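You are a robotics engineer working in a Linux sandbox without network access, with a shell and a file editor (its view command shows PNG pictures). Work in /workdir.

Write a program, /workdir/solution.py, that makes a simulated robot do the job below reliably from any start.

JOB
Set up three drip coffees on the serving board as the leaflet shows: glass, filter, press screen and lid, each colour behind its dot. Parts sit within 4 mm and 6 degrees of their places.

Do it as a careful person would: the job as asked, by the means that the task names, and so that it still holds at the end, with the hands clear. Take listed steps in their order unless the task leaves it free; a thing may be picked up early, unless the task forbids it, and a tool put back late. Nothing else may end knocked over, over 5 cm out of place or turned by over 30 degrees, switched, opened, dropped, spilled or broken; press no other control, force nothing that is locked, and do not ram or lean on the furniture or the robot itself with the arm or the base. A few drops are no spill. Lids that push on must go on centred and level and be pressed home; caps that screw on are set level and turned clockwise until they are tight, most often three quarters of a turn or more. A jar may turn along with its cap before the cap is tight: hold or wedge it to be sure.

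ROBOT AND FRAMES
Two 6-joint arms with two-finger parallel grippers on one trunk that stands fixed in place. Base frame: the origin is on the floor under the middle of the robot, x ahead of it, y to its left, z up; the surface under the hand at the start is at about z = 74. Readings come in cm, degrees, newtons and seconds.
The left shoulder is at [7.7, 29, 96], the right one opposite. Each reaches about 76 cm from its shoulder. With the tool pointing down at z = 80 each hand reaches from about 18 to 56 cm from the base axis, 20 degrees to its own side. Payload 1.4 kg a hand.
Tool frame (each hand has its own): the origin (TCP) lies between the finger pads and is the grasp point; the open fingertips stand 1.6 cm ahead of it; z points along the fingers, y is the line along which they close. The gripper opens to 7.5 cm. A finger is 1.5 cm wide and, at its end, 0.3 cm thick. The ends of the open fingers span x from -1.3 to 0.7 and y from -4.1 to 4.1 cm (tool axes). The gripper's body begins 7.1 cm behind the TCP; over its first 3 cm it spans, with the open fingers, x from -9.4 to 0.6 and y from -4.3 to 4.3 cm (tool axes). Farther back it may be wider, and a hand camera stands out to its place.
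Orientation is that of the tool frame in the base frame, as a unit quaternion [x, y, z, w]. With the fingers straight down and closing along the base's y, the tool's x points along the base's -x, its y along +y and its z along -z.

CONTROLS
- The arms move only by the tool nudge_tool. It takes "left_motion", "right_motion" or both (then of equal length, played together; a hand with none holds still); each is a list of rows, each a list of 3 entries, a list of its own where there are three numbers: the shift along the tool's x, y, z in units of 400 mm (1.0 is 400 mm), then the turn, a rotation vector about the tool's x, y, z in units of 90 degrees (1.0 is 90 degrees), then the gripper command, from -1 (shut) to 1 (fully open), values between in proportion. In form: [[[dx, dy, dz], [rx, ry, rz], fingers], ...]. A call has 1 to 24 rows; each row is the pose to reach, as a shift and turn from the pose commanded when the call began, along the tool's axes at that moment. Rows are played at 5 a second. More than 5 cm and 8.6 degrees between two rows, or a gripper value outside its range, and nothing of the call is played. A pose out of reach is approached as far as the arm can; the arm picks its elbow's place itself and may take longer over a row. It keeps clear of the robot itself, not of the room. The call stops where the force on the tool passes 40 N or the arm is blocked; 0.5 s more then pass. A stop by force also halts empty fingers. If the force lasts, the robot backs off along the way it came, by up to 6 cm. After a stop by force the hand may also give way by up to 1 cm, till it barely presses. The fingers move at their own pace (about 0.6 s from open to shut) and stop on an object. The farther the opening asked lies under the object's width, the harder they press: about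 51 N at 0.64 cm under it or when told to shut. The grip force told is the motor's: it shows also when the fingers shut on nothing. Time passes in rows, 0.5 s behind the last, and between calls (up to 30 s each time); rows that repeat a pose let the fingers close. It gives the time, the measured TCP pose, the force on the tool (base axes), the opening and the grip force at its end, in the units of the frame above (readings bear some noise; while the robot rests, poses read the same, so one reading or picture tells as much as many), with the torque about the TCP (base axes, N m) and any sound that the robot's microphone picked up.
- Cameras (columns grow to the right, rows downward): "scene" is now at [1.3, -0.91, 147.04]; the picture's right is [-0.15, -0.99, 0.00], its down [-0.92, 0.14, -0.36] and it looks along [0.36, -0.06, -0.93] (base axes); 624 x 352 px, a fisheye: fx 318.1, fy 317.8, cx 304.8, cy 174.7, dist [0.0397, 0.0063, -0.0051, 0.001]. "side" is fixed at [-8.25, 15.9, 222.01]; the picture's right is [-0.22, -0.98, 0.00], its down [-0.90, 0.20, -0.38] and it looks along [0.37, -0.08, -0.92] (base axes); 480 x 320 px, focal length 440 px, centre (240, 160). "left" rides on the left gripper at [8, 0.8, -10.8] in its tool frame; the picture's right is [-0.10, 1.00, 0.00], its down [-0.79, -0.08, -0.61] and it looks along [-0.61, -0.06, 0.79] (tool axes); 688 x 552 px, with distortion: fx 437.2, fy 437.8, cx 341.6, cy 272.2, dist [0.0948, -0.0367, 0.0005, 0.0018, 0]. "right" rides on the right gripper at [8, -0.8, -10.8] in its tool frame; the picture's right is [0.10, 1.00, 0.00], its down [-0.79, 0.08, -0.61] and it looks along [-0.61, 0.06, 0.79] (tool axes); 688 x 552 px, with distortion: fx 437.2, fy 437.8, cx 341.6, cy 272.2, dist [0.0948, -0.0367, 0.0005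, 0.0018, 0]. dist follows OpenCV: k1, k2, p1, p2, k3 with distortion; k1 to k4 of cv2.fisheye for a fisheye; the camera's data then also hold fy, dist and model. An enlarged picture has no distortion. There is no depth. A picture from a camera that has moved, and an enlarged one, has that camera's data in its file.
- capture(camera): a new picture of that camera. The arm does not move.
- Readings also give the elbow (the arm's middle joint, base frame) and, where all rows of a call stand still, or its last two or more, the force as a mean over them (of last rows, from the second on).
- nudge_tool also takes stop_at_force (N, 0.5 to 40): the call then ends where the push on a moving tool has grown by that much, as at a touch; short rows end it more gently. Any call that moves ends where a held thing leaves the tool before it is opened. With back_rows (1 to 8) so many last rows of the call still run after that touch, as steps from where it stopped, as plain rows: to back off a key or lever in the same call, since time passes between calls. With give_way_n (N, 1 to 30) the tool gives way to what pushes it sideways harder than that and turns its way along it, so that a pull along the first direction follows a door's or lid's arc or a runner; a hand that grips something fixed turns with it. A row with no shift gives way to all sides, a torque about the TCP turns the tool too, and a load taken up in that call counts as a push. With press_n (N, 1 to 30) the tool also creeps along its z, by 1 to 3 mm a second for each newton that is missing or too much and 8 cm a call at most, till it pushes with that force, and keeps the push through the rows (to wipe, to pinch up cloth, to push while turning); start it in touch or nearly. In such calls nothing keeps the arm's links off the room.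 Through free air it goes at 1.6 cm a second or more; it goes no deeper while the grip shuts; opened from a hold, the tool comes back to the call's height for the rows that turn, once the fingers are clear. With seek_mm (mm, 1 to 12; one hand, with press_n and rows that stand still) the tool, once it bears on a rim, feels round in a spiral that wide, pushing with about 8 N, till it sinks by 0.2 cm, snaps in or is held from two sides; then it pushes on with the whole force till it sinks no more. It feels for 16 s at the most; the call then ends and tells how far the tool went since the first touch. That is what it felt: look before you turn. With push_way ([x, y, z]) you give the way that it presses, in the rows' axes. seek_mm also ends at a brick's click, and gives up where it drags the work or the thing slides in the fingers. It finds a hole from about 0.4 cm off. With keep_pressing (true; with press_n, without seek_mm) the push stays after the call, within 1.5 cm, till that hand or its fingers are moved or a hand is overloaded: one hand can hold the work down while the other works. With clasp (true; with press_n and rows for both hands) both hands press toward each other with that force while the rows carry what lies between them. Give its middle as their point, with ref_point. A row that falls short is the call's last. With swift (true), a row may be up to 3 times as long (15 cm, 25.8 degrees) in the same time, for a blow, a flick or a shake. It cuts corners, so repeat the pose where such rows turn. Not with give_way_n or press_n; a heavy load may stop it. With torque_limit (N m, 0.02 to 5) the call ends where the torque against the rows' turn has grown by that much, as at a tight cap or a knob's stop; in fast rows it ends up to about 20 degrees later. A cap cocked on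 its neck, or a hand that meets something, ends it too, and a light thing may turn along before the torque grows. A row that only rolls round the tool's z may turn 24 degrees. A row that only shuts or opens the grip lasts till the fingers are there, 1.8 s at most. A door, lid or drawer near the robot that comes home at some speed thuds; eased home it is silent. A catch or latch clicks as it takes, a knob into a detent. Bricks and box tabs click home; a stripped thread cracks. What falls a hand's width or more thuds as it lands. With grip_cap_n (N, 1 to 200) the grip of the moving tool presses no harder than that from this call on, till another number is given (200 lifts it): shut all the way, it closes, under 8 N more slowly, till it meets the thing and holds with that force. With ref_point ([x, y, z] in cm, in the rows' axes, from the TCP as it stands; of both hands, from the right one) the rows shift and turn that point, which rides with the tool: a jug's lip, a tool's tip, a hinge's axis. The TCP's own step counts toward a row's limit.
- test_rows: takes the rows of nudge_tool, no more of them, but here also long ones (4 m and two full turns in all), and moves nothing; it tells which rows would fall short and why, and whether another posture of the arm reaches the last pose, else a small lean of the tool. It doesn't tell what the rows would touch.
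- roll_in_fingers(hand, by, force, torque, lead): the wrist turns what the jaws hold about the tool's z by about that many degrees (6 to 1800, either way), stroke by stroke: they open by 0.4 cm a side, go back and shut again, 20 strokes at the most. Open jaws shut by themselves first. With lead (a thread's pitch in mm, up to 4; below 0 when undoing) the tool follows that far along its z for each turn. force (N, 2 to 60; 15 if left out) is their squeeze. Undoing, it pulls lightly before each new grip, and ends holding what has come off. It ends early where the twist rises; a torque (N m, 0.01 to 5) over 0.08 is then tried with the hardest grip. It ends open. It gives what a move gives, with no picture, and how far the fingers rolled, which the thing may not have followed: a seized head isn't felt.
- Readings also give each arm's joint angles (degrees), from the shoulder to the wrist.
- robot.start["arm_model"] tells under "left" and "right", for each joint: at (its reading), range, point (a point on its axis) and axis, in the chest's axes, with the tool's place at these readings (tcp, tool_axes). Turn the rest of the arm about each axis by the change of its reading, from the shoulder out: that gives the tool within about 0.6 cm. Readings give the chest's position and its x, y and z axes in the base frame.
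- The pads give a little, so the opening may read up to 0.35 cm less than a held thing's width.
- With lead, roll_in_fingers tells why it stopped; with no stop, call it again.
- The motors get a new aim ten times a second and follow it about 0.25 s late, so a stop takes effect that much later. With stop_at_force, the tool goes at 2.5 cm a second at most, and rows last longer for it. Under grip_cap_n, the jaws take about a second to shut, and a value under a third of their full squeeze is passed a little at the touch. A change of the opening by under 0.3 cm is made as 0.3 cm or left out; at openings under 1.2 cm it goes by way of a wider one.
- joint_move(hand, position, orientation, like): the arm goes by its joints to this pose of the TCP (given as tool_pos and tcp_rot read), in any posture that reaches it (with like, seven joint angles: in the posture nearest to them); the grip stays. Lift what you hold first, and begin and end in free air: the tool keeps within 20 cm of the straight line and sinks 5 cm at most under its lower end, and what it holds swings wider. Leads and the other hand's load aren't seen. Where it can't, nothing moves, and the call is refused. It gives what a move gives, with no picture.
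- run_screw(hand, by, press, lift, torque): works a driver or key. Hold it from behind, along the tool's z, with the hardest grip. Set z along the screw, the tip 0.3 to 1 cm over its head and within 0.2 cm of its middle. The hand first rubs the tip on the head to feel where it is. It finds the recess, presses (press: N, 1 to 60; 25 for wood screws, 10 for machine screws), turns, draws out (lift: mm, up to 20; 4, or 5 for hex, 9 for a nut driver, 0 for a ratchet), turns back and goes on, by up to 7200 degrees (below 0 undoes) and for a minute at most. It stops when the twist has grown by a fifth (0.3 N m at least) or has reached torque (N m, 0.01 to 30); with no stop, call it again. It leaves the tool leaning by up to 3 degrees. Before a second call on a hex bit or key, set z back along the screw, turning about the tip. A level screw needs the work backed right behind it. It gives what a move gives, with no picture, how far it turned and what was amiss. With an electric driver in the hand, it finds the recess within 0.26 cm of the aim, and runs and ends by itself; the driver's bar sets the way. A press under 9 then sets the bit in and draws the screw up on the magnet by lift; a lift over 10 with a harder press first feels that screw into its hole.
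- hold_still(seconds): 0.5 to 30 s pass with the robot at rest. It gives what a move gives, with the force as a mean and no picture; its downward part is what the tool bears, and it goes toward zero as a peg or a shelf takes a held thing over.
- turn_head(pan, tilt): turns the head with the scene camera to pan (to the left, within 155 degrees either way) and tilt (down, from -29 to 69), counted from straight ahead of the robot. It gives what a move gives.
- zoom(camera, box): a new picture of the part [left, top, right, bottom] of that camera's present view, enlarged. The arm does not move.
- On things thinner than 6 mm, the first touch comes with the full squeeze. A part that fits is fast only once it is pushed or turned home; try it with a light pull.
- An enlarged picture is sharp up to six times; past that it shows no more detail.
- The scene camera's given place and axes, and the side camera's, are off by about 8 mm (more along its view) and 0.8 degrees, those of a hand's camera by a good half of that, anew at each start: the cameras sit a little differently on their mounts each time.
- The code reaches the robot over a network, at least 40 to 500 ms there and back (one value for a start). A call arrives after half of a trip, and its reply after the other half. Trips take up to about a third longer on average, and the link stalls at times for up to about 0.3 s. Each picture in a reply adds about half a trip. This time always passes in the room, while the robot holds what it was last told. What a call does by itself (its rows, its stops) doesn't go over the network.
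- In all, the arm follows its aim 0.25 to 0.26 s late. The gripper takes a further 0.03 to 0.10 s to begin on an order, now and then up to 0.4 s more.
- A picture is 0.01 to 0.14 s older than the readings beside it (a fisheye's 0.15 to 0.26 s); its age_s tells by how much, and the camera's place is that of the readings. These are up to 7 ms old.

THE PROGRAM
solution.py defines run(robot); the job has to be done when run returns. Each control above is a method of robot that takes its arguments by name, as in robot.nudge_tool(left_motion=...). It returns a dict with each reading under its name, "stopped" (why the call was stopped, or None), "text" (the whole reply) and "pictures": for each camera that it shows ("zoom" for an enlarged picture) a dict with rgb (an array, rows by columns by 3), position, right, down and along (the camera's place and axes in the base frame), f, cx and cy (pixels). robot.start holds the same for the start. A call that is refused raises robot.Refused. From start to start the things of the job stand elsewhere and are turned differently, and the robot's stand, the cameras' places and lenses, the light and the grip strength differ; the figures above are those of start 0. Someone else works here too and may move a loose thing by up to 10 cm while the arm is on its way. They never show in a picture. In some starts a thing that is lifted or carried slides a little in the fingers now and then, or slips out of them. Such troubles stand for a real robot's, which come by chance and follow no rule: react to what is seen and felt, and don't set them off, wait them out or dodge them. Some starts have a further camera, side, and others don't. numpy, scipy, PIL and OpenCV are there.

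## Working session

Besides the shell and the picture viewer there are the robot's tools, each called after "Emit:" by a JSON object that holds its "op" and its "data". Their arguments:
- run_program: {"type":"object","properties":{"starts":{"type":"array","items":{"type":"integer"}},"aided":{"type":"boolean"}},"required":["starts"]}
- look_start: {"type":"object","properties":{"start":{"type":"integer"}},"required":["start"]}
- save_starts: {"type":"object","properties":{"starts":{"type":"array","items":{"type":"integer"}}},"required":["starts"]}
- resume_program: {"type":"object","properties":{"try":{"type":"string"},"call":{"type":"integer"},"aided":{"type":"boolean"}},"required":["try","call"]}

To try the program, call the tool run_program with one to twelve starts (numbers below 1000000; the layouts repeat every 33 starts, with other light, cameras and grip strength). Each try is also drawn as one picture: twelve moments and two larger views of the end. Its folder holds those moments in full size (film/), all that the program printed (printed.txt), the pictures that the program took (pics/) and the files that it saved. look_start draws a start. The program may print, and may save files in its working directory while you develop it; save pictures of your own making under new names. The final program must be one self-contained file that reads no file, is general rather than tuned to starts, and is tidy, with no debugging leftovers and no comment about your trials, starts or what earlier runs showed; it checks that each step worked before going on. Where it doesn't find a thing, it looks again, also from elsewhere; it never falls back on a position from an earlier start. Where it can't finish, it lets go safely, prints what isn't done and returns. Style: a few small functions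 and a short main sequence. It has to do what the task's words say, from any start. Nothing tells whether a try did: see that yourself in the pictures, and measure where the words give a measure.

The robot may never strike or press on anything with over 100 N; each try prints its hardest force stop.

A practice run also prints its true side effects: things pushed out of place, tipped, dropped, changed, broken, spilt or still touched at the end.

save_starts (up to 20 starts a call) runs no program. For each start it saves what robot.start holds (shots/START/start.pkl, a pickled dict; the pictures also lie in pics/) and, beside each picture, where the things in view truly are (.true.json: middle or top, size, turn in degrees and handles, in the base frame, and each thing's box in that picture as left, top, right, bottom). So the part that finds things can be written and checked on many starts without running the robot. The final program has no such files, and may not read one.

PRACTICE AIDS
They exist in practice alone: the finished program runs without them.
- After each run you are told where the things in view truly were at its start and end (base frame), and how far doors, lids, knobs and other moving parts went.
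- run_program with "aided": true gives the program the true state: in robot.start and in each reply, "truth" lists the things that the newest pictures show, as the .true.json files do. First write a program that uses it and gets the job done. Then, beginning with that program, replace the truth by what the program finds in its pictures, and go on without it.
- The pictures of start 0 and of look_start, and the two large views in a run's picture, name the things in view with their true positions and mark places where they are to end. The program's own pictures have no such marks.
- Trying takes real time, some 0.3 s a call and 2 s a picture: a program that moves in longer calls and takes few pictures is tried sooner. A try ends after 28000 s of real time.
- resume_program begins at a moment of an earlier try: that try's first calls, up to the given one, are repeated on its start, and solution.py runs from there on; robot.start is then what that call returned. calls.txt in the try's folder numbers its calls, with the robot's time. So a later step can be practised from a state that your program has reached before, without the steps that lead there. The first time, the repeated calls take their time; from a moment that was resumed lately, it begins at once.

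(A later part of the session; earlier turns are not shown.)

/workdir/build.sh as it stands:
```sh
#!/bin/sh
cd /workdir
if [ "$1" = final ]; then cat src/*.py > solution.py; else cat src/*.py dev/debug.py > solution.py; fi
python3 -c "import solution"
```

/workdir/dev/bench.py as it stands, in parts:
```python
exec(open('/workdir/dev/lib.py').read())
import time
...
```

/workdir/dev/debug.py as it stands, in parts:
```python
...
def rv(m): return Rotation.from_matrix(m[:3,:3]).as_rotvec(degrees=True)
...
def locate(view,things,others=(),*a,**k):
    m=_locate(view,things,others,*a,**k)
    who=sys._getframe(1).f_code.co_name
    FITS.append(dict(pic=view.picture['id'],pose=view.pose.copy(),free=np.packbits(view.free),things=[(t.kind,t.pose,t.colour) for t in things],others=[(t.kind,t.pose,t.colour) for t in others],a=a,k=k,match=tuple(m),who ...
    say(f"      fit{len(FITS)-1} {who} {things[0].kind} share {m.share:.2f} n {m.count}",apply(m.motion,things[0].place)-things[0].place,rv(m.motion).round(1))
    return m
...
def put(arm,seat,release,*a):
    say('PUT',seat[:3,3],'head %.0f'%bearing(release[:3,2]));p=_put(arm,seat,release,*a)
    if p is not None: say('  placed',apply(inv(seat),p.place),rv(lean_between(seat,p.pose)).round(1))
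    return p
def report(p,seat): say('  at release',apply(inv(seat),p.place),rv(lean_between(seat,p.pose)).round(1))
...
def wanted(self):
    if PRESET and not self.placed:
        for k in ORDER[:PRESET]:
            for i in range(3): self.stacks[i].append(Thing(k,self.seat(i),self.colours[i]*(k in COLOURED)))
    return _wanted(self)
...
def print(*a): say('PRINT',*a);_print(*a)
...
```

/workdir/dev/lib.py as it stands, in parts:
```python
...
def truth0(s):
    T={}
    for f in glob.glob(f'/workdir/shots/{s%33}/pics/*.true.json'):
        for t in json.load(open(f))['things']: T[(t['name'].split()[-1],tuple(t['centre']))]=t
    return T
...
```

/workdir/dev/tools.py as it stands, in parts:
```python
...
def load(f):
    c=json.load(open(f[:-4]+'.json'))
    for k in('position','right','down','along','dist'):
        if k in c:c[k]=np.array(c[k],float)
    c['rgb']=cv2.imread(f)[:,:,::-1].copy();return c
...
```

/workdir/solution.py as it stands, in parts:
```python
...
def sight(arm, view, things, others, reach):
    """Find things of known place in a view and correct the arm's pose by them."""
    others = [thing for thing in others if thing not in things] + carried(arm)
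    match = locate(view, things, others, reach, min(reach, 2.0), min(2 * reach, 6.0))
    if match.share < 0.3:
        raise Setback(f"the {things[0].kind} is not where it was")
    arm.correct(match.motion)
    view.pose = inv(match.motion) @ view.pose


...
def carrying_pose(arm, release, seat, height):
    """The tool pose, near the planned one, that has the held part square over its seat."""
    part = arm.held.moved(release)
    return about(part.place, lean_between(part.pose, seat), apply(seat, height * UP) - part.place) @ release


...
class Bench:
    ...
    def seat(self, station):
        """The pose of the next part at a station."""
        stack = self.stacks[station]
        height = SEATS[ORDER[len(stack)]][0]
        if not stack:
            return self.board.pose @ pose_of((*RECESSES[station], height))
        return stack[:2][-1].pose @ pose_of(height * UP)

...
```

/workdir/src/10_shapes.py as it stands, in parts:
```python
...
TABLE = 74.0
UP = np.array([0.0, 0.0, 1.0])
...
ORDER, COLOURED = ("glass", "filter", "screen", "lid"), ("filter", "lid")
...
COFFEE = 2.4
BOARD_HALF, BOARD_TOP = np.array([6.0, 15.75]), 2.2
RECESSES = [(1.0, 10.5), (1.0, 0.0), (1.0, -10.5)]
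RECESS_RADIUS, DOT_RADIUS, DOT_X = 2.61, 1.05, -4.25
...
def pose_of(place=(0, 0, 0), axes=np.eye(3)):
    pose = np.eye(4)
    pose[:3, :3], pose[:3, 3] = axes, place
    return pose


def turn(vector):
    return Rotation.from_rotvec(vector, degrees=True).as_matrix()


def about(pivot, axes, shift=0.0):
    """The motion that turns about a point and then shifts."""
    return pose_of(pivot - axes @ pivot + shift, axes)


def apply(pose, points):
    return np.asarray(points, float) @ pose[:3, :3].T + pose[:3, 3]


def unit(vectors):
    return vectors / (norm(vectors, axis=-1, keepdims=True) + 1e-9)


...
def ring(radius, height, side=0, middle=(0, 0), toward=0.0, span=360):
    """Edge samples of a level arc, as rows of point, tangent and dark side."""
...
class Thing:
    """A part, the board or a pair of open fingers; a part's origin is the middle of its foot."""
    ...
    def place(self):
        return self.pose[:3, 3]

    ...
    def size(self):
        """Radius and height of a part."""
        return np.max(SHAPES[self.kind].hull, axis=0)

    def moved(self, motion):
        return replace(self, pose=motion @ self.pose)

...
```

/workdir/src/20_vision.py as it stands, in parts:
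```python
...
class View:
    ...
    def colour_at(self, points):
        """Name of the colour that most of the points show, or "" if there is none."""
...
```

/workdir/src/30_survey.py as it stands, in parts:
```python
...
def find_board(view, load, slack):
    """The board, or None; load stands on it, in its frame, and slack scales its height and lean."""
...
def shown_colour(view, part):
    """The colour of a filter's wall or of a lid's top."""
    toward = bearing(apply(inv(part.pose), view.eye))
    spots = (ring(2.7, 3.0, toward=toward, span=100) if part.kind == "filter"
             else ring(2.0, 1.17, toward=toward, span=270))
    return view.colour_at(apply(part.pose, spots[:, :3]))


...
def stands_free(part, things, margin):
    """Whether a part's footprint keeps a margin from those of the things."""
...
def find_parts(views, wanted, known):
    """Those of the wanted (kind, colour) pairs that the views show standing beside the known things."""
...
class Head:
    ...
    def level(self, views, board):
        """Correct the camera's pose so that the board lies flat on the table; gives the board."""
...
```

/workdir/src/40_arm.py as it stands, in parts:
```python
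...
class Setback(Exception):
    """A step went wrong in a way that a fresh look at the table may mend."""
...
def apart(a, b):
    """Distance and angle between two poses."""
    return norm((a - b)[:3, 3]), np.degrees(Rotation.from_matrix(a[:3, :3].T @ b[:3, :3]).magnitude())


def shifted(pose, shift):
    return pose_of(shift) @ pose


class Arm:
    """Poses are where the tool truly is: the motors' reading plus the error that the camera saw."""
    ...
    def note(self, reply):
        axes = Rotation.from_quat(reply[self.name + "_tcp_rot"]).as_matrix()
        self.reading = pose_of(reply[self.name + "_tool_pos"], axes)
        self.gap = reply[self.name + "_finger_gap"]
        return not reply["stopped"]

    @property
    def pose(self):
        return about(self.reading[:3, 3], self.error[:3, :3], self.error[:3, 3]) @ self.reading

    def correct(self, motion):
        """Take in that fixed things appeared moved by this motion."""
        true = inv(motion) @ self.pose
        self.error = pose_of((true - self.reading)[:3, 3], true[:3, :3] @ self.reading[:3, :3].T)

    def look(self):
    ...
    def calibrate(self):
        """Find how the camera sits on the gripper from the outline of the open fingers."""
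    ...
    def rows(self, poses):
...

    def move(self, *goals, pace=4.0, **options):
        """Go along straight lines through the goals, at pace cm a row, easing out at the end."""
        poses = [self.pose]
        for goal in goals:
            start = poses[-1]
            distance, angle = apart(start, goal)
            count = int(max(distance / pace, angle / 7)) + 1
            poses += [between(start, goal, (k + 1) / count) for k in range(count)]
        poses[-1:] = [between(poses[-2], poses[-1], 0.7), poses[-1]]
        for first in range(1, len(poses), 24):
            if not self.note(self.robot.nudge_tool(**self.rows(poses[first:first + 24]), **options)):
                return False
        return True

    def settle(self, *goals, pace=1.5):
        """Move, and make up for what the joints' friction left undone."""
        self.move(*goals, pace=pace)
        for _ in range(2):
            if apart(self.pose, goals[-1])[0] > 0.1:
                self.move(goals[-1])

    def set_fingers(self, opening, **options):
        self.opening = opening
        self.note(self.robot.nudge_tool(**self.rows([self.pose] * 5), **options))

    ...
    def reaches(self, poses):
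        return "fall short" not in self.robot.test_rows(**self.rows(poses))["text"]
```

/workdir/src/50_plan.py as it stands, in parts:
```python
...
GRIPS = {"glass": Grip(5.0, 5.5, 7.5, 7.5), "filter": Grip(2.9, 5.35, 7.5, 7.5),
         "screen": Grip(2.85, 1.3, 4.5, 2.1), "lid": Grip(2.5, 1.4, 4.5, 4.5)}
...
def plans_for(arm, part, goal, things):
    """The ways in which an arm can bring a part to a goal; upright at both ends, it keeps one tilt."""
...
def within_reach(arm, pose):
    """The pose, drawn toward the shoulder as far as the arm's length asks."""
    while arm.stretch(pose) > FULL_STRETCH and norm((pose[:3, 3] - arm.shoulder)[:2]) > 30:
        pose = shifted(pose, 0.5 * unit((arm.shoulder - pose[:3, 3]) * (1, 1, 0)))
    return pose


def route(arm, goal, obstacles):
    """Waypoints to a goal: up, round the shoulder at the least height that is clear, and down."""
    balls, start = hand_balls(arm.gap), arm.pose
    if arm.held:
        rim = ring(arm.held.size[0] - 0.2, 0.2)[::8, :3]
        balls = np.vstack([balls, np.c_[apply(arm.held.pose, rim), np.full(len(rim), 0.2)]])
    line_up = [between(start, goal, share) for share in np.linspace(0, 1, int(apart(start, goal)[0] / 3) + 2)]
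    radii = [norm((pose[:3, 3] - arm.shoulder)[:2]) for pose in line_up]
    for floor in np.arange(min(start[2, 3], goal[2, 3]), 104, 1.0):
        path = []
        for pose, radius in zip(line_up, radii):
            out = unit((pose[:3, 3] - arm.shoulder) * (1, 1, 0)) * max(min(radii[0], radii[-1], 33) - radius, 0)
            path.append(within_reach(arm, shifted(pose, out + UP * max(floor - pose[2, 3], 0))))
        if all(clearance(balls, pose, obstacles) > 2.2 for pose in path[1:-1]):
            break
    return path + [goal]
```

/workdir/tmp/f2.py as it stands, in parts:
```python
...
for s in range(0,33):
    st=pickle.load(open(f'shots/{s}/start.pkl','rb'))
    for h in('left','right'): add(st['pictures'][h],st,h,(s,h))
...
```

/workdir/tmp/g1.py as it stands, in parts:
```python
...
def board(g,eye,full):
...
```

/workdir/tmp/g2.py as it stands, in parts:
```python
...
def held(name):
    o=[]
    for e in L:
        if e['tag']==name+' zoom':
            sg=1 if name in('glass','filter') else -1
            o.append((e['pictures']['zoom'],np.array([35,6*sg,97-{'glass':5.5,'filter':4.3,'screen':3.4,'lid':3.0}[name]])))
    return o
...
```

```bash
cd /workdir && python3 - <<'E'
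s=open('src/40_arm.py').read()
s=s.replace('''        return not reply["stopped"]
''','').replace('''            if not self.note(self.robot.nudge_tool(**self.rows(poses[first:first + 24]), **options)):
                return False
        return True
''','''            reply = self.robot.nudge_tool(**self.rows(poses[first:first + 24]))
            self.note(reply)
            if reply["stopped"]:
                raise Setback(f"the {self.name} arm was stopped: {reply['stopped']}")
''').replace("def move(self, *goals, pace=4.0, **options):","def move(self, *goals, pace=4.0):")
open('src/40_arm.py','w').write(s)
s=open('src/50_plan.py').read()
s=s.replace('''def route(arm, goal, obstacles):''','''def route(arm, goal, obstacles, lowest=0.0):''').replace(
"np.arange(min(start[2, 3], goal[2, 3]), 104, 1.0)","np.arange(max(min(start[2, 3], goal[2, 3], 103), lowest), 104, 1.0)")
open('src/50_plan.py','w').write(s)
E
cat > src/60_hands.py <<'E'


# ---------------------------------------------------------------- taking and placing

SQUEEZE = 22
# For each part: its foot's height over the foot of what bears it, and how far it dips into that.
SEATS = {"glass": (1.2, 1.0), "filter": (6.9, 0.6), "screen": (COFFEE, 3.4), "lid": (5.1, 0.7)}


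def backward(pose):
    return -unit(pose[:3, 2] * (1, 1, 0))


def lean_between(a, b):
    """The turn, as a rotation vector, that brings the upright axis of pose a onto that of pose b."""
    return np.degrees(np.cross(a[:3, 2], b[:3, 2]))


def misfit(part, seat):
    """How far a part is beside its seat, how far over it, and by how much it leans."""
    offset = apply(inv(seat), part.place)
    return norm(offset[:2]), offset[2], norm(lean_between(part.pose, seat))


def is_seated(part, seat):
    aside, over, lean = misfit(part, seat)
    return aside < 0.4 and abs(over) < 0.35 and lean < 4.5


def sight(arm, view, things, others, reach):
    """Find things of known place in a view and correct the arm's pose by them; gives their shift."""
    others = [thing for thing in others if thing not in things] + ([arm.held.moved(arm.pose)] if arm.held else [])
    match = locate(view, things, others, reach, min(reach, 2.0), min(2 * reach, 6.0))
    if match.share < 0.3:
        raise Setback(f"the {things[0].kind} is not where it was")
    arm.correct(match.motion)
    view.pose = inv(match.motion) @ view.pose
    return norm(things[0].moved(match.motion).place - things[0].place)


def check_grip(arm):
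    if abs(arm.gap - GRIPS[arm.held.kind].width) > 0.6:
        raise Setback(f"the {arm.held.kind} is not in the fingers")


def watch_hold(arm, others=()):
    """Take a picture and measure in it how the held part lies in the fingers."""
    check_grip(arm)
    view = arm.look()
    part = arm.held.moved(arm.pose)
    match = locate(view, [part], others, 1.0, 0.5, 3.0, spread=[0.5] * 3 + [5] * 3)
    if match.share > 0.3:
        arm.held = part.moved(inv(arm.pose) @ match.motion)
    return view


def rise(arm, height):
    straight = shifted(arm.pose, min(height, 3) * UP)
    arm.move(straight, within_reach(arm, shifted(arm.pose, height * UP)), pace=1.5)


def take(arm, part, grasp, things):
    """Grasp a part and lift it; gives the arm's error at that place."""
    grip, usual_error = GRIPS[part.kind], arm.error
    above = (part.size[1] - grip.height + 1.0) * UP
    arm.opening = grip.before
    arm.move(*route(arm, shifted(grasp, above + 2.5 * UP + 3 * backward(grasp)), things))
    view = arm.look()
    if sight(arm, view, [part], things, 3.5) > 2.5 or part.colour and shown_colour(view, part) != part.colour:
        raise Setback(f"the {part.kind} has been moved")
    arm.move(shifted(grasp, above), shifted(grasp, 0.6 * UP), pace=1.5)
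    sight(arm, arm.look(), [part], things, 0.6)
    arm.settle(grasp)
    arm.set_fingers(0, grip_cap_n=SQUEEZE)
    arm.held = part.moved(inv(arm.pose))
    check_grip(arm)
    rise(arm, 3)
    local_error, arm.error = arm.error, usual_error
    return local_error


def carrying_pose(arm, release, seat, height):
    """The tool pose, near the planned one, that has the held part square over its seat."""
    part = arm.held.moved(release)
    return about(part.place, turn(lean_between(part.pose, seat)), apply(seat, height * UP) - part.place) @ release


def lower_into(arm, seat, release, base, things):
    """Line the held part up with its seat by the things of base, lower it, and tell if it got there."""
    dip, reach = SEATS[arm.held.kind][1], 3.5
    for _ in range(5):
        sight(arm, watch_hold(arm), base, things, reach)
        goal, reach = carrying_pose(arm, release, seat, dip + 1.0), 0.6
        distance, angle = apart(arm.pose, goal)
        if distance < 0.4 and angle < 2:
            break
        arm.move(goal, pace=1.5)
    arm.settle(carrying_pose(arm, release, seat, dip + 0.3))
    arm.move(carrying_pose(arm, release, seat, 0), pace=0.6)
    sight(arm, watch_hold(arm, base), base, things, 0.5)
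    report(arm.held.moved(arm.pose), seat)
    return is_seated(arm.held.moved(arm.pose), seat)


def let_go(arm):
    """Open the fingers and draw them clear; gives the part as it was left."""
    part, arm.held = arm.held.moved(arm.pose), None
    arm.set_fingers(GRIPS[part.kind].after)
    straight = shifted(arm.pose, 4.5 * UP)
    arm.move(straight, shifted(straight, 4 * backward(straight)), pace=1.5)
    return part


def put(arm, seat, release, base, things):
    """Set the held part into its seat; gives the part as the hand camera then sees it."""
    hover = SEATS[arm.held.kind][1] + 3.5
    arm.move(*route(arm, shifted(carrying_pose(arm, release, seat, hover), 2 * backward(release)), things))
    for _ in range(3):
        if lower_into(arm, seat, release, base, things):
            break
        rise(arm, hover - 1)
    else:
        raise Setback(f"the {arm.held.kind} does not go into its place")
    part = let_go(arm)
    view = arm.look()
    sight(arm, view, base, things + [part], 1.0)
    return part.moved(locate(view, [part], things, 0.6, 0.5, 3.0).motion)


def put_back(arm, plan, error, things):
    """Return the held part to where it was taken from."""
    rise(arm, 4)
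    arm.error, usual_error = error, arm.error
    arm.move(*route(arm, within_reach(arm, carrying_pose(arm, plan.grasp, plan.part.pose, 4)), things))
    watch_hold(arm)
    arm.move(*[carrying_pose(arm, plan.grasp, plan.part.pose, height) for height in (2, 0.1)], pace=0.8)
    let_go(arm)
    arm.error = usual_error
E
cat > src/70_job.py <<'E'


# ---------------------------------------------------------------- the job

RELAY_SPOTS = [pose_of((34, y, TABLE)) for y in (0, 7, -7, 14, -14)]


class Bench:
    """What is known of the table: the board, the stack in each recess, and the loose parts."""

    def __init__(self, robot):
        self.head = Head(robot)
        self.arms = [Arm(robot, "left"), Arm(robot, "right")]
        self.board, self.colours, self.stacks, self.loose = None, [], [[], [], []], []

    @property
    def placed(self):
        return [part for stack in self.stacks for part in stack]

    @property
    def things(self):
        return [self.board] + self.placed + self.loose if self.board else []

    def wanted(self):
        return [(kind, colour if kind in COLOURED else "")
                for colour, stack in zip(self.colours, self.stacks) for kind in ORDER[len(stack):]]

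    def next_part(self, station):
        """The next part of a station, as it is to sit."""
        stack, kind = self.stacks[station], ORDER[len(self.stacks[station])]
        under = stack[:2][-1].pose if stack else self.board.pose @ pose_of((*RECESSES[station], 0))
        return Thing(kind, under @ pose_of(SEATS[kind][0] * UP), self.colours[station] if kind in COLOURED else "")

    def open_stations(self, kind):
        return [station for station, stack in enumerate(self.stacks) if len(stack) == ORDER.index(kind)]

    def park(self, arms):
        for arm in arms:
            if apart(arm.pose, arm.rest)[0] > 5:
                arm.move(*route(arm, arm.rest, self.things, lowest=94))

    def survey(self):
        self.park(self.arms)
        views = self.head.views(0, [(50, y, 76) for y in (0, 38, -38)], 105)
        if self.board is None:
            self.board = self.head.level(views, find_board(views[0], [], 1.0))
            self.colours = [views[0].colour_at(apply(self.board.pose, ring(0.5, BOARD_TOP, 0, (DOT_X, y))[:, :3]))
                            for _, y in RECESSES]
        self.head.views(0, [self.board.place + 9 * UP], 80)
        self.loose = find_parts(views, self.wanted(), [self.board] + self.placed)

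    def plans(self, part, goal):
        return [plan for arm in self.arms for plan in plans_for(arm, part, goal, self.things)]

    def options(self, kind):
        """Plans with their stations, the best first: far stations before near ones, relays last."""
        jobs = [(part, self.next_part(station), station) for station in self.open_stations(kind)
                for part in self.loose if part.kind == kind and part.colour in ("", self.colours[station])]
        direct = [(plan.cost - 0.7 * abs(goal.place[1] - 50 * np.sign(part.place[1] - self.board.place[1])), plan, station)
                  for part, goal, station in jobs for plan in self.plans(part, goal.pose) if plan.cost < 16]
        yield from [option[1:] for option in sorted(direct, key=lambda option: option[0])]
        relays = []
        for (part, goal, _), spot in product(jobs, RELAY_SPOTS):
            resting = replace(part, pose=spot)
            if stands_free(resting, self.things, 2.0):
                onward = min([plan.cost for plan in self.plans(resting, goal.pose)], default=np.inf)
                relays += [(plan.cost + onward, plan) for plan in self.plans(part, spot) if onward < 16]
        yield from [(plan, None) for _, plan in sorted(relays, key=lambda option: option[0])]

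    def bring(self, kind):
        """Bring one part of a kind to its place, or to a spot from where it can get there."""
        plan, station = next((option for option in self.options(kind)
                              if option[0].arm.reaches([option[0].grasp, option[0].release])), (None, None))
        if plan is None:
            raise Setback(f"no {kind} is found within reach")
        arm = plan.arm
        self.park([other for other in self.arms if other is not arm])
        error = take(arm, plan.part, plan.grasp, self.things)
        self.loose.remove(plan.part)
        base = ([] if station is None else self.stacks[station][:2][::-1]) + [self.board]
        try:
            part = put(arm, plan.goal, plan.release, base, self.things)
        except Setback:
            if arm.held and abs(arm.gap - GRIPS[kind].width) < 0.6:
                put_back(arm, plan, error, self.things)
            raise
        if station is None:
            self.loose.append(replace(part, pose=plan.goal))
        elif is_seated(part, plan.goal):
            self.stacks[station].append(self.next_part(station))
        else:
            raise Setback(f"the {kind} sits askew")

    def recover(self):
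        for arm in self.arms:
            arm.held = None
            if apart(arm.pose, arm.rest)[0] > 5:
                arm.set_fingers(max(arm.opening, arm.gap + 0.8) if arm.gap < 6.7 else 7.5)
                rise(arm, 6)

    def complete(self, kind):
        for _ in range(3):
            try:
                while self.open_stations(kind):
                    self.bring(kind)
            except Setback as setback:
                print(f"Looking again: {setback}.")
                self.recover()
            self.survey()
            if not self.open_stations(kind):
                return True
        return False


def run(robot):
    bench = Bench(robot)
    bench.survey()
    for arm in bench.arms:
        arm.calibrate()
    if not all(bench.complete(kind) for kind in ORDER):
        print("Not done:", bench.wanted())
E
python3 - <<'E'
s=open('/workdir/dev/debug.py').read()
s=s.replace("rv(lean_between(seat,p.pose)).round(1)","lean_between(seat,p.pose).round(1)").replace("Thing(k,self.seat(i),self.colours[i]*(k in COLOURED))","self.next_part(i)")
open('/workdir/dev/debug.py','w').write(s)
E
cat > dev/plansim.py <<'E'
exec(open('/workdir/dev/lib.py').read())
import time,types
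from multiprocessing import Pool
BOARDS={2:(48.7,2),5:(53.7,7),12:None,15:(48.7,12),17:(53.7,7),31:(48.7,-8)}
def one(s):
    st=pickle.load(open(f'shots/{s}/start.pkl','rb'));B=Bench(types.SimpleNamespace(start=st));T=truth0(s)
    b=[c for n,c in T if n=='board']
    if b:b=b[0][:2]
    else:
        L=[c[1] for n,c in T if n in COLOURED[:1]+ORDER[:1]];R=[c[1] for n,c in T if n in ORDER[2:]];b=BOARDS.get(s) or (48.7,np.clip((min(L)+max(R))/2,-8,12))
    B.board=Thing('board',pose_of((*b,74)));B.colours=['red','yellow','blue'];o=f'{s:2d} {np.round(b)} ';rng=np.random.default_rng(s)
    for k in ORDER:
        P=[c for n,c in T if n==k];cols=list(rng.permutation(B.colours))
        B.loose+=[Thing(k,pose_of((c[0],c[1],74)),cols.pop() if k in COLOURED else '') for c in P]
    t=time.time()
    for k in ORDER:
        o+='| '
        while B.open_stations(k):
            p,stn=next(B.options(k),(None,None))
            if p is None:
                o+='NONE ';[B.stacks[i].append(B.next_part(i)) for i in B.open_stations(k)];break
            o+=f"{p.arm.name[0]}{'R' if stn is None else stn}:{np.degrees(np.arccos(-p.grasp[2,2])):.0f}({p.cost:.0f}) "
            B.loose.remove(p.part)
            if stn is None:B.loose.append(replace(p.part,pose=p.goal))
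            else:B.stacks[stn].append(B.next_part(stn))
    return o+' t%.0f'%(time.time()-t)
for o in Pool(2).imap(one,range(33)):print(o)
E
OMP_NUM_THREADS=1 python3 dev/plansim.py
```

```text
 0 [49.  2.] | l2:30(0) l1:27(0) l0:27(0) | l2:33(1) l1:27(0) l0:27(0) | l0:27(0) r1:27(0) r2:27(0) | r0:42(4) r1:27(0) r2:27(0)  t3
 1 [49.  2.] | r2:27(0) l1:27(0) l0:27(0) | l2:30(2) l1:27(0) l0:27(0) | l0:27(0) r1:27(0) r2:27(2) | r0:42(4) r1:27(0) r2:27(0)  t3
 2 [49.  2.] | l2:30(0) l1:27(0) l0:27(0) | l2:36(5) l1:27(0) l0:27(0) | l0:27(0) r1:27(0) r2:33(1) | r0:42(4) r1:27(0) r2:27(0)  t3
 3 [49.  2.] | r2:27(0) l1:27(0) l0:27(0) | l2:33(1) l1:27(0) l0:27(0) | l0:27(0) r1:27(0) r2:27(0) | r0:42(4) r1:27(0) r2:27(0)  t3
 4 [49.  2.] | r2:27(0) l1:27(0) l0:27(1) | l2:33(2) l1:27(0) l0:27(0) | l0:27(0) r1:27(0) r2:27(0) | r0:42(4) r1:36(1) r2:27(0)  t3
 5 [54.  7.] | r2:27(0) l1:27(0) l0:30(0) | l2:33(1) l1:27(0) l0:51(11) | l0:39(3) r1:39(2) r2:27(0) | r1:42(4) r2:30(0) rR:36(1) l0:27(0)  t3
 6 [49. -3.] | r2:27(0) l1:27(0) l0:27(0) | l2:39(4) l1:27(0) l0:27(0) | l0:27(0) r1:27(0) r2:27(0) | r0:33(1) r1:27(0) r2:27(0)  t4
 7 [49.  2.] | l2:30(0) l1:27(0) l0:27(0) | l2:33(3) l1:27(0) l0:27(0) | l0:30(0) r1:27(0) r2:27(0) | r0:42(4) r1:27(0) r2:27(0)  t3
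 8 [49.  2.] | r2:27(0) l1:27(0) l0:27(0) | l1:27(0) l2:45(11) l0:27(0) | l0:30(0) r1:27(0) r2:27(0) | r0:42(4) r1:27(0) r2:27(0)  t3
 9 [49. -8.] | r2:27(0) l1:30(0) l0:30(0) | r2:45(5) l1:30(2) l0:27(0) | r0:27(0) r1:27(0) r2:27(0) | r0:27(0) r1:27(0) r2:27(0)  t3
10 [49. -8.] | r2:27(0) l1:30(0) l0:27(1) | l2:45(7) l1:36(1) l0:27(0) | r0:27(0) r1:27(0) r2:27(1) | r0:27(0) r1:36(1) r2:27(0)  t3
11 [49.  2.] | l2:30(3) l1:30(3) l0:27(0) | l2:33(1) l1:27(0) l0:27(0) | l0:27(0) r1:27(0) r2:27(0) | r0:42(4) r1:27(0) r2:27(0)  t3
12 [49.  2.] | l2:30(0) l1:27(0) l0:27(0) | l2:33(1) l1:21(1) l0:27(0) | r0:39(2) r1:27(0) r2:27(0) | r0:42(4) r1:33(1) r2:27(0)  t3
13 [49. -5.] | r2:30(1) l1:27(0) l0:27(3) | l2:42(4) l1:27(0) l0:27(0) | r0:30(0) r1:27(0) r2:27(0) | r0:36(2) r1:27(0) r2:27(0)  t3
14 [49. -8.] | r2:27(0) l1:30(0) l0:27(0) | l2:45(7) l1:30(0) l0:30(0) | r0:27(0) r1:27(0) r2:27(0) | r0:27(0) r1:27(0) r2:36(1)  t3
15 [49. 12.] | l2:27(0) l1:27(0) l0:27(0) | l2:27(0) l1:27(0) l0:27(0) | l0:27(0) r1:39(2) r2:27(0) | r1:39(4) r2:27(0) rR:27(0) l0:27(0)  t4
16 [49. -8.] | r2:27(0) l1:30(0) l0:27(0) | r2:42(4) l1:36(1) l0:33(1) | r0:27(0) r1:27(0) r2:27(0) | r0:27(0) r1:27(0) r2:27(0)  t3
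17 [54.  7.] | r2:27(0) l1:27(0) l0:27(0) | l2:33(1) l1:48(7) l0:42(4) | l0:27(0) l1:36(2) r2:27(0) | r1:42(4) r2:36(1) rR:30(0) l0:27(0)  t3
18 [49.  2.] | l2:30(0) l1:24(0) l0:27(3) | l2:30(0) l1:27(0) l0:27(0) | l0:27(1) r1:27(0) r2:27(0) | r0:42(4) r1:42(5) r2:27(0)  t3
19 [49.  2.] | r2:27(0) l1:27(0) l0:27(0) | l2:33(1) l1:27(0) l0:27(0) | l0:27(0) r1:27(0) r2:27(0) | r0:42(4) r1:27(0) r2:27(0)  t3
20 [49.  2.] | r2:30(0) l1:27(0) l0:30(0) | l2:33(1) l1:30(0) l0:27(0) | l0:27(0) r1:27(0) r2:27(0) | r0:42(4) r1:27(0) r2:27(0)  t3
21 [49.  2.] | r2:27(0) l1:27(0) l0:27(0) | l2:33(1) l1:30(0) l0:27(0) | l0:30(2) r1:27(0) r2:27(0) | r0:42(4) r1:27(0) r2:27(0)  t3
22 [49.  2.] | r2:27(0) l1:27(0) l0:27(0) | l2:33(1) l1:39(2) l0:27(0) | l0:27(0) r1:27(0) r2:27(0) | r0:42(4) r1:27(0) r2:27(0)  t3
23 [49. -0.] | r2:27(0) l1:27(0) l0:27(0) | l2:36(2) l1:27(0) l0:27(0) | l0:27(0) r1:27(0) r2:27(4) | r0:39(2) r1:27(0) r2:27(0)  t3
24 [49.  2.] | r2:27(0) l1:24(0) l0:27(1) | l2:33(1) l1:27(0) l0:42(4) | l0:27(0) r1:27(0) r2:27(0) | r0:42(4) r1:27(0) r2:27(0)  t3
25 [54. -3.] | r2:39(2) l1:30(0) l0:27(0) | l2:45(7) l1:33(3) l0:27(0) | l0:30(0) r1:30(0) r2:27(1) | r0:42(4) r1:30(0) r2:27(0)  t3
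26 [49.  2.] | l2:30(0) l1:27(0) l0:27(0) | l2:33(1) l1:27(0) l0:27(0) | l0:27(0) r1:27(0) r2:27(0) | r0:42(4) r1:27(0) r2:27(0)  t3
27 [54. -3.] | r2:27(0) l1:30(0) l0:27(0) | l2:45(7) l1:33(1) l0:27(0) | r0:39(3) r1:30(0) r2:27(0) | r0:45(6) r1:30(0) r2:27(0)  t3
28 [49.  2.] | l2:30(0) l1:27(0) l0:27(0) | l2:33(1) l1:30(0) l0:30(0) | l0:30(2) r1:27(0) r2:27(0) | r0:42(4) r1:27(0) r2:27(0)  t3
29 [49. -4.] | r2:27(0) l1:27(0) l0:27(0) | l2:39(3) l1:27(0) l0:27(0) | r0:33(1) r1:27(0) r2:27(0) | r0:33(1) r1:27(0) r2:27(0)  t3
30 [49. -6.] | r2:27(0) l1:27(0) l0:27(0) | l2:45(5) l1:30(0) l0:27(0) | r0:27(0) r1:27(4) rR:42(20) r2:27(0) | r0:30(0) r1:27(0) r2:33(1)  t4
31 [49. -8.] | r2:27(0) l1:30(0) l0:27(0) | l1:30(0) l2:45(14) l0:27(0) | r0:27(0) r1:27(0) r2:27(0) | r0:45(7) r1:27(0) r2:27(0)  t3
32 [49.  2.] | r2:27(0) l1:27(0) l0:27(0) | l2:33(3) l1:27(0) l0:27(0) | l0:27(0) r1:27(0) r2:27(4) | r0:42(4) r1:27(0) r2:27(0)  t3
```

```bash
cd /workdir && ./build.sh
```

```text
(no output)
```

Emit:
{"op": "run_program", "data": {"starts": [5,10,30]}}

```text
start 5: the program ran to its end; ended at 179 s after 129 calls; force stops 0; side effects: phin filter2 is still touched; picture: runs/010_start5/film.png
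truly, at the start (base frame, cm): coffee glass middle [40.2, 15.8, 77.8], turned -125.0 degrees; coffee filter middle [38.9, 50.8, 76.9], turned -64.0 degrees; press screen middle [49.0, -13.7, 75.6], turned 84.0 degrees; filter lid middle [51.3, -40.5, 75.4], turned -99.0 degrees; coffee glass middle [65.0, 28.8, 77.8], turned -84.0 degrees; coffee filter middle [55.0, 41.4, 76.9], turned -101.0 degrees; press screen middle [65.1, -17.6, 75.6], turned -91.0 degrees; filter lid middle [67.8, -27.8, 75.4], turned -93.0 degrees; coffee glass middle [53.6, 31.1, 77.8], turned -100.0 degrees; coffee filter middle [72.6, 48.5, 76.9], turned -27.0 degrees; press screen middle [40.3, -24.0, 75.6], turned -89.0 degrees; filter lid middle [50.8, -28.6, 75.4], turned 10.0 degrees
truly, at the end (base frame, cm): coffee glass middle [54.8, -3.5, 79.0], turned -154.0 degrees; coffee filter middle [38.9, 50.8, 76.9], turned -64.0 degrees; press screen middle [49.0, -13.7, 75.6], turned 84.0 degrees; filter lid middle [51.3, -40.5, 75.4], turned -99.0 degrees; coffee glass middle [54.7, 17.4, 79.0], turned -94.0 degrees; coffee filter middle [54.8, 7.2, 85.0], turned -137.0 degrees; press screen middle [65.1, -17.6, 75.6], turned -91.0 degrees; filter lid middle [67.8, -27.8, 75.4], turned -93.0 degrees; coffee glass middle [54.8, 7.1, 79.0], turned -126.0 degrees; coffee filter middle [71.5, 48.2, 92.7], turned -27.0 degrees; press screen middle [40.3, -24.0, 75.6], turned -89.0 degrees; filter lid middle [50.8, -28.6, 75.4], turned 10.0 degrees
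ve
    reply = self.robot.nudge_tool(**self.rows(poses[first:first + 24]))
  File "solution.py", line 960, in f
    r=getattr(s.r,name)(**k);s.n+=1
           ~~~~~~~~~~~~^^
Refused: row 1 steps farther than a row can; nothing moved

calls 128 pics 47 cpu 35

start 10: the program ran to its end; ended at 285 s after 170 calls; force stops 0; side effects: none; picture: runs/010_start10/film.png
truly, at the start (base frame, cm): coffee glass middle [41.9, 14.6, 77.8], turned 135.0 degrees; coffee filter middle [33.1, 29.1, 76.9], turned -94.0 degrees; press screen middle [37.0, -23.6, 75.6], turned -81.0 degrees; filter lid middle [45.1, -47.6, 75.4], turned -71.0 degrees; coffee glass middle [57.5, 12.8, 77.8], turned -170.0 degrees; coffee filter middle [55.1, 23.9, 76.9], turned -180.0 degrees; press screen middle [49.4, -28.5, 75.6], turned 125.0 degrees; filter lid middle [62.1, -41.6, 75.4], turned -126.0 degrees; coffee glass middle [45.7, 24.6, 77.8], turned -86.0 degrees; coffee filter middle [67.7, 30.9, 76.9], turned -83.0 degrees; press screen middle [32.3, -36.4, 75.6], turned 160.0 degrees; filter lid middle [63.3, -53.8, 75.4], turned -110.0 degrees; serving board middle [48.7, -8.0, 75.1], turned -90.0 degrees
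truly, at the end (base frame, cm): coffee glass middle [49.9, -18.4, 79.0], turned 100.0 degrees; coffee filter middle [49.8, 2.6, 85.0], turned -127.0 degrees; press screen middle [37.0, -23.6, 75.6], turned -81.0 degrees; filter lid middle [45.1, -47.6, 75.4], turned -71.0 degrees; coffee glass middle [49.8, 2.7, 79.0], turned 176.0 degrees; coffee filter middle [49.7, -7.8, 85.0], turned 144.0 degrees; press screen middle [49.4, -28.5, 75.6], turned 125.0 degrees; filter lid middle [62.1, -41.6, 75.4], turned -126.0 degrees; coffee glass middle [49.8, -7.9, 79.0], turned -116.0 degrees; coffee filter middle [76.6, 28.4, 76.9], turned -79.0 degrees; press screen middle [32.3, -36.4, 75.6], turned 160.0 degrees; filter lid middle [63.3, -53.8, 75.4], turned -110.0 degrees
Looking again: the filter is not where it was.
Looking again: no filter is found within reach.
Looking again: no filter is found within reach.
Not done: [('screen', ''), ('lid', 'red'), ('screen', ''), ('lid', 'yellow'), ('filter', 'blue'), ('screen', ''), ('lid', 'blue')]
calls 170 pics 66 cpu 54

start 30: the program ran to its end; ended at 441 s after 307 calls; force stops 0; side effects: none; picture: runs/010_start30/film.png
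truly, at the start (base frame, cm): coffee glass middle [37.2, 12.0, 77.8], turned -94.0 degrees; coffee filter middle [39.9, 33.2, 76.9], turned -119.0 degrees; press screen middle [41.7, -25.5, 75.6], turned -109.0 degrees; filter lid middle [38.7, -40.5, 75.4], turned -83.0 degrees; coffee glass middle [61.1, 18.7, 77.8], turned -80.0 degrees; coffee filter middle [65.3, 28.9, 76.9], turned -106.0 degrees; press screen middle [54.3, -24.9, 75.6], turned -92.0 degrees; filter lid middle [66.2, -33.3, 75.4], turned -16.0 degrees; coffee glass middle [38.9, 20.5, 77.8], turned -92.0 degrees; coffee filter middle [58.2, 46.3, 76.9], turned -63.0 degrees; press screen middle [49.6, -31.7, 75.6], turned 165.0 degrees; filter lid middle [52.1, -49.7, 75.4], turned -55.0 degrees
truly, at the end (base frame, cm): coffee glass middle [54.9, -13.5, 79.0], turned -123.0 degrees; coffee filter middle [54.8, 7.7, 85.0], turned -146.0 degrees; press screen middle [41.7, -25.5, 75.6], turned -109.0 degrees; filter lid middle [38.7, -40.5, 75.4], turned -83.0 degrees; coffee glass middle [54.9, 7.6, 79.0], turned -95.0 degrees; coffee filter middle [54.9, -3.1, 85.0], turned -133.0 degrees; press screen middle [54.3, -24.9, 75.6], turned -92.0 degrees; filter lid middle [66.2, -33.3, 75.4], turned -16.0 degrees; coffee glass middle [54.8, -3.1, 79.0], turned -111.0 degrees; coffee filter middle [54.8, -13.5, 85.0], turned -121.0 degrees; press screen middle [49.6, -31.7, 75.6], turned 165.0 degrees; filter lid middle [52.1, -49.7, 75.4], turned -55.0 degrees
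Looking again: the glass does not go into its place.
Looking again: the filter does not go into its place.
Looking again: the filter sits askew.
Looking again: no filter is found within reach.
Not done: [('screen', ''), ('lid', 'red'), ('screen', ''), ('lid', 'yellow'), ('filter', 'blue'), ('screen', ''), ('lid', 'blue')]
calls 307 pics 113 cpu 81
```

```bash
cd /workdir; echo 5; grep -v "err \[" runs/010_start5/out.txt | tail -75 | head -50| cut -c1-150; echo 10;  grep -n -A14 "TAKE.*blue" runs/010_start10/out.txt | cut -c1-150
```

```text
5
      fit45 sight board share 0.53 n 235 [ 0.11 -0.04  0.1 ] [ 0.1 -0.1  0.1]
      fit46 put glass share 0.68 n 253 [ 0.03 -0.02 -0.18] [-0.4 -1.9 -0. ]
  placed [ 0.09 -0.13 -0.04] [ 0.  -0.1  0. ]
 89 t121 l rows 20 [22.   47.55 98.18] F [-1.1 -1.4 -2.5] gap 7.49 0.0  
TAKE left filter yellow [54.85 41.78 74.  ] tilt 27 head 14
 99 t135 l rows 15 [51.29 40.32 84.07] F [-3.5 -0.5  0.6] gap 7.49 0.0  
      fit47 sight filter share 0.70 n 228 [ 0.11  0.36 -0.03] [ 0.8 -0.2 -3. ]
101 t138 l rows 7 [54.54 41.51 78.87] F [1.8 0.6 0.6] gap 7.49 0.0  
      fit48 sight filter share 0.64 n 228 [ 0.22 -0.04 -0.12] [ 0.3 -0.9 -0. ]
103 t139 l rows 2 [54.53 41.54 77.69] F [ 2.6  0.3 -0.2] gap 7.49 0.1  
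104 t142 l rows 5 [54.59 41.49 77.61] F [ 3.4  0.5 -0.2] gap 5.41 17.6  
105 t144 l rows 5 [54.45 41.44 80.63] F [ 7.6  0.6 -2.5] gap 5.41 17.7  
PUT [54.5   7.32 82.1 ] head -25
106 t150 l rows 17 [52.46  7.99 89.9 ] F [-8.8  4.3 -1.8] gap 5.41 17.2  
      fit49 watch_hold filter share 0.61 n 158 [-0.17  0.02  0.16] [ 0.3  0.6 -0.2]
      fit50 sight glass share 0.58 n 242 [-0.05  0.11  0.02] [-0.3  0.5 -0. ]
108 t152 l rows 4 [54.21  7.27 87.35] F [-9.7  3.2 -2.5] gap 5.41 17.2  
      fit51 watch_hold filter share 0.63 n 155 [ 0.21 -0.11 -0.02] [-0.4 -0.7 -0. ]
      fit52 sight glass share 0.58 n 196 [ 0.12  0.11 -0.03] [-0.  -0.2  0.5]
110 t154 l rows 2 [54.17  7.22 86.74] F [ 3.4 -0.9  0.7] gap 5.41 17.5  
111 t155 l rows 2 [54.15  7.43 86.53] F [ 9.  -3.4 -0.4] gap 5.41 17.3  
112 t156 l rows 2 [54.22  7.39 86.68] F [ 0.  -1.4  0.4] gap 5.41 17.4  
113 t157 l rows 3 [54.3   7.22 85.93] F [ 2.4 -1.   1.3] gap 5.41 17.4  
      fit53 watch_hold filter share 0.69 n 158 [-0.21  0.11  0.05] [ 0.3  0.4 -0.2]
      fit54 sight glass share 0.57 n 155 [-0.17 -0.13  0.04] [ 0.1  1.  -0.8]
  at release [-0.13  0.14  0.1 ] [ 0.2 -0.7  0. ]
115 t159 l rows 5 [54.36  7.26 85.96] F [-0.3 -0.6  1.2] gap 7.49 0.0  
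116 t161 l rows 8 [50.75  8.88 90.28] F [ 4.5 -2.1  1.3] gap 7.49 0.0  
      fit55 sight glass share 0.50 n 265 [0.04 0.06 0.18] [ 0.1 -0.4  0.3]
      fit56 put filter share 0.70 n 228 [ 0.11 -0.04 -0.21] [ 0.   0.4 -1.8]
  placed [-0.02  0.11 -0.11] [ 0.2 -0.3  0. ]
TAKE left filter blue [72.42 48.85 74.  ] tilt 51 head 16
119 t167 l rows 20 [68.94 47.34 84.64] F [4.3 2.3 0.9] gap 7.49 0.1  
      fit57 sight filter share 0.68 n 187 [ 0.36  0.24 -0.01] [ 0.8 -1.6  4.7]
121 t169 l rows 7 [72.05 48.24 78.32] F [-5.7 -2.1  2.1] gap 7.49 0.1  
      fit58 sight filter share 0.72 n 113 [-0.02  0.31 -0.06] [ 0.1 -0.9 -0. ]
123 t170 l rows 2 [71.93 48.42 77.36] F [ 5.1  1.  -1.1] gap 7.49 0.0  
124 t171 l rows 2 [72.01 48.45 77.77] F [12.5  3.4 -3.7] gap 7.49 0.1  
125 t172 l rows 2 [71.81 48.41 77.43] F [ 8.1  2.7 -1.6] gap 7.49 0.0  
126 t176 l rows 5 [71.88 48.4  77.66] F [-6.7 -3.1  0.2] gap 5.47 17.0  
127 t177 l rows 5 [71.61 48.41 80.31] F [ 4.2  1.6 -1. ] gap 5.47 18.1  
PUT [54.49 -3.18 82.1 ] head -10
128 t178 l rows 24 [70.8  48.18 93.61] F [ 7.1  2.2 -0.7] gap 5.47 17.3  
Traceback (most recent call last):
  File "solution.py", line 1002, in run
    try: _run(P)
         ~~~~^^^
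  File "solution.py", line 946, in run
    if not all(bench.complete(kind) for kind in ORDER):
           ~~~^^^^^^^^^^^^^^^^^^^^^^^^^^^^^^^^^^^^^^^^
10
111:TAKE left filter blue [67.02 31.05 74.  ] tilt 45 head -11
112- 88 t152 l rows 19 [63.77 31.36 84.19] F [-4.7  0.1  0.2] gap 7.48 0.1  
113-      fit33 sight filter share 0.29 n 230 [ 2.63 -0.05  1.6 ] [ 1.8  1.8 -3.4]
114-PRINT Looking again: the filter is not where it was.
115- 90 t155 l rows 5 [63.77 31.36 84.19] F [-4.1 -0.7  0.7] gap 7.48 0.0  
116- 91 t157 l rows 7 [63.73 31.44 89.79] F [ 0.7 -1.  -0.8] gap 7.48 0.0  
117- 92 t162 l rows 20 [22.58 47.94 98.08] F [-0.3  0.4 -1. ] gap 7.48 0.1  
118-TAKE left filter yellow [54.46 23.98 74.  ] tilt 30 head -7
119-102 t178 l rows 17 [50.86 24.58 84.11] F [-3.7  0.1  0. ] gap 7.48 0.0  
120-      fit34 sight filter share 0.68 n 228 [ 0.33  0.11 -0.11] [ 0.1 -0.5  1.5]
121-        err [-0.57  0.03 -0.  ] [ 2.1 -1.  -2.8]
122-104 t181 l rows 7 [54.63 23.82 78.36] F [1.3 0.7 2. ] gap 7.48 0.2  
123-      fit35 sight filter share 0.58 n 228 [ 0.13 -0.13 -0.06] [-0.2 -0.8  0. ]
124-        err [-0.64  0.14  0.06] [ 2.2 -0.2 -2.8]
125-106 t183 l rows 2 [54.5  23.8  77.52] F [-3.4  0.8  0.9] gap 7.48 0.0  
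```

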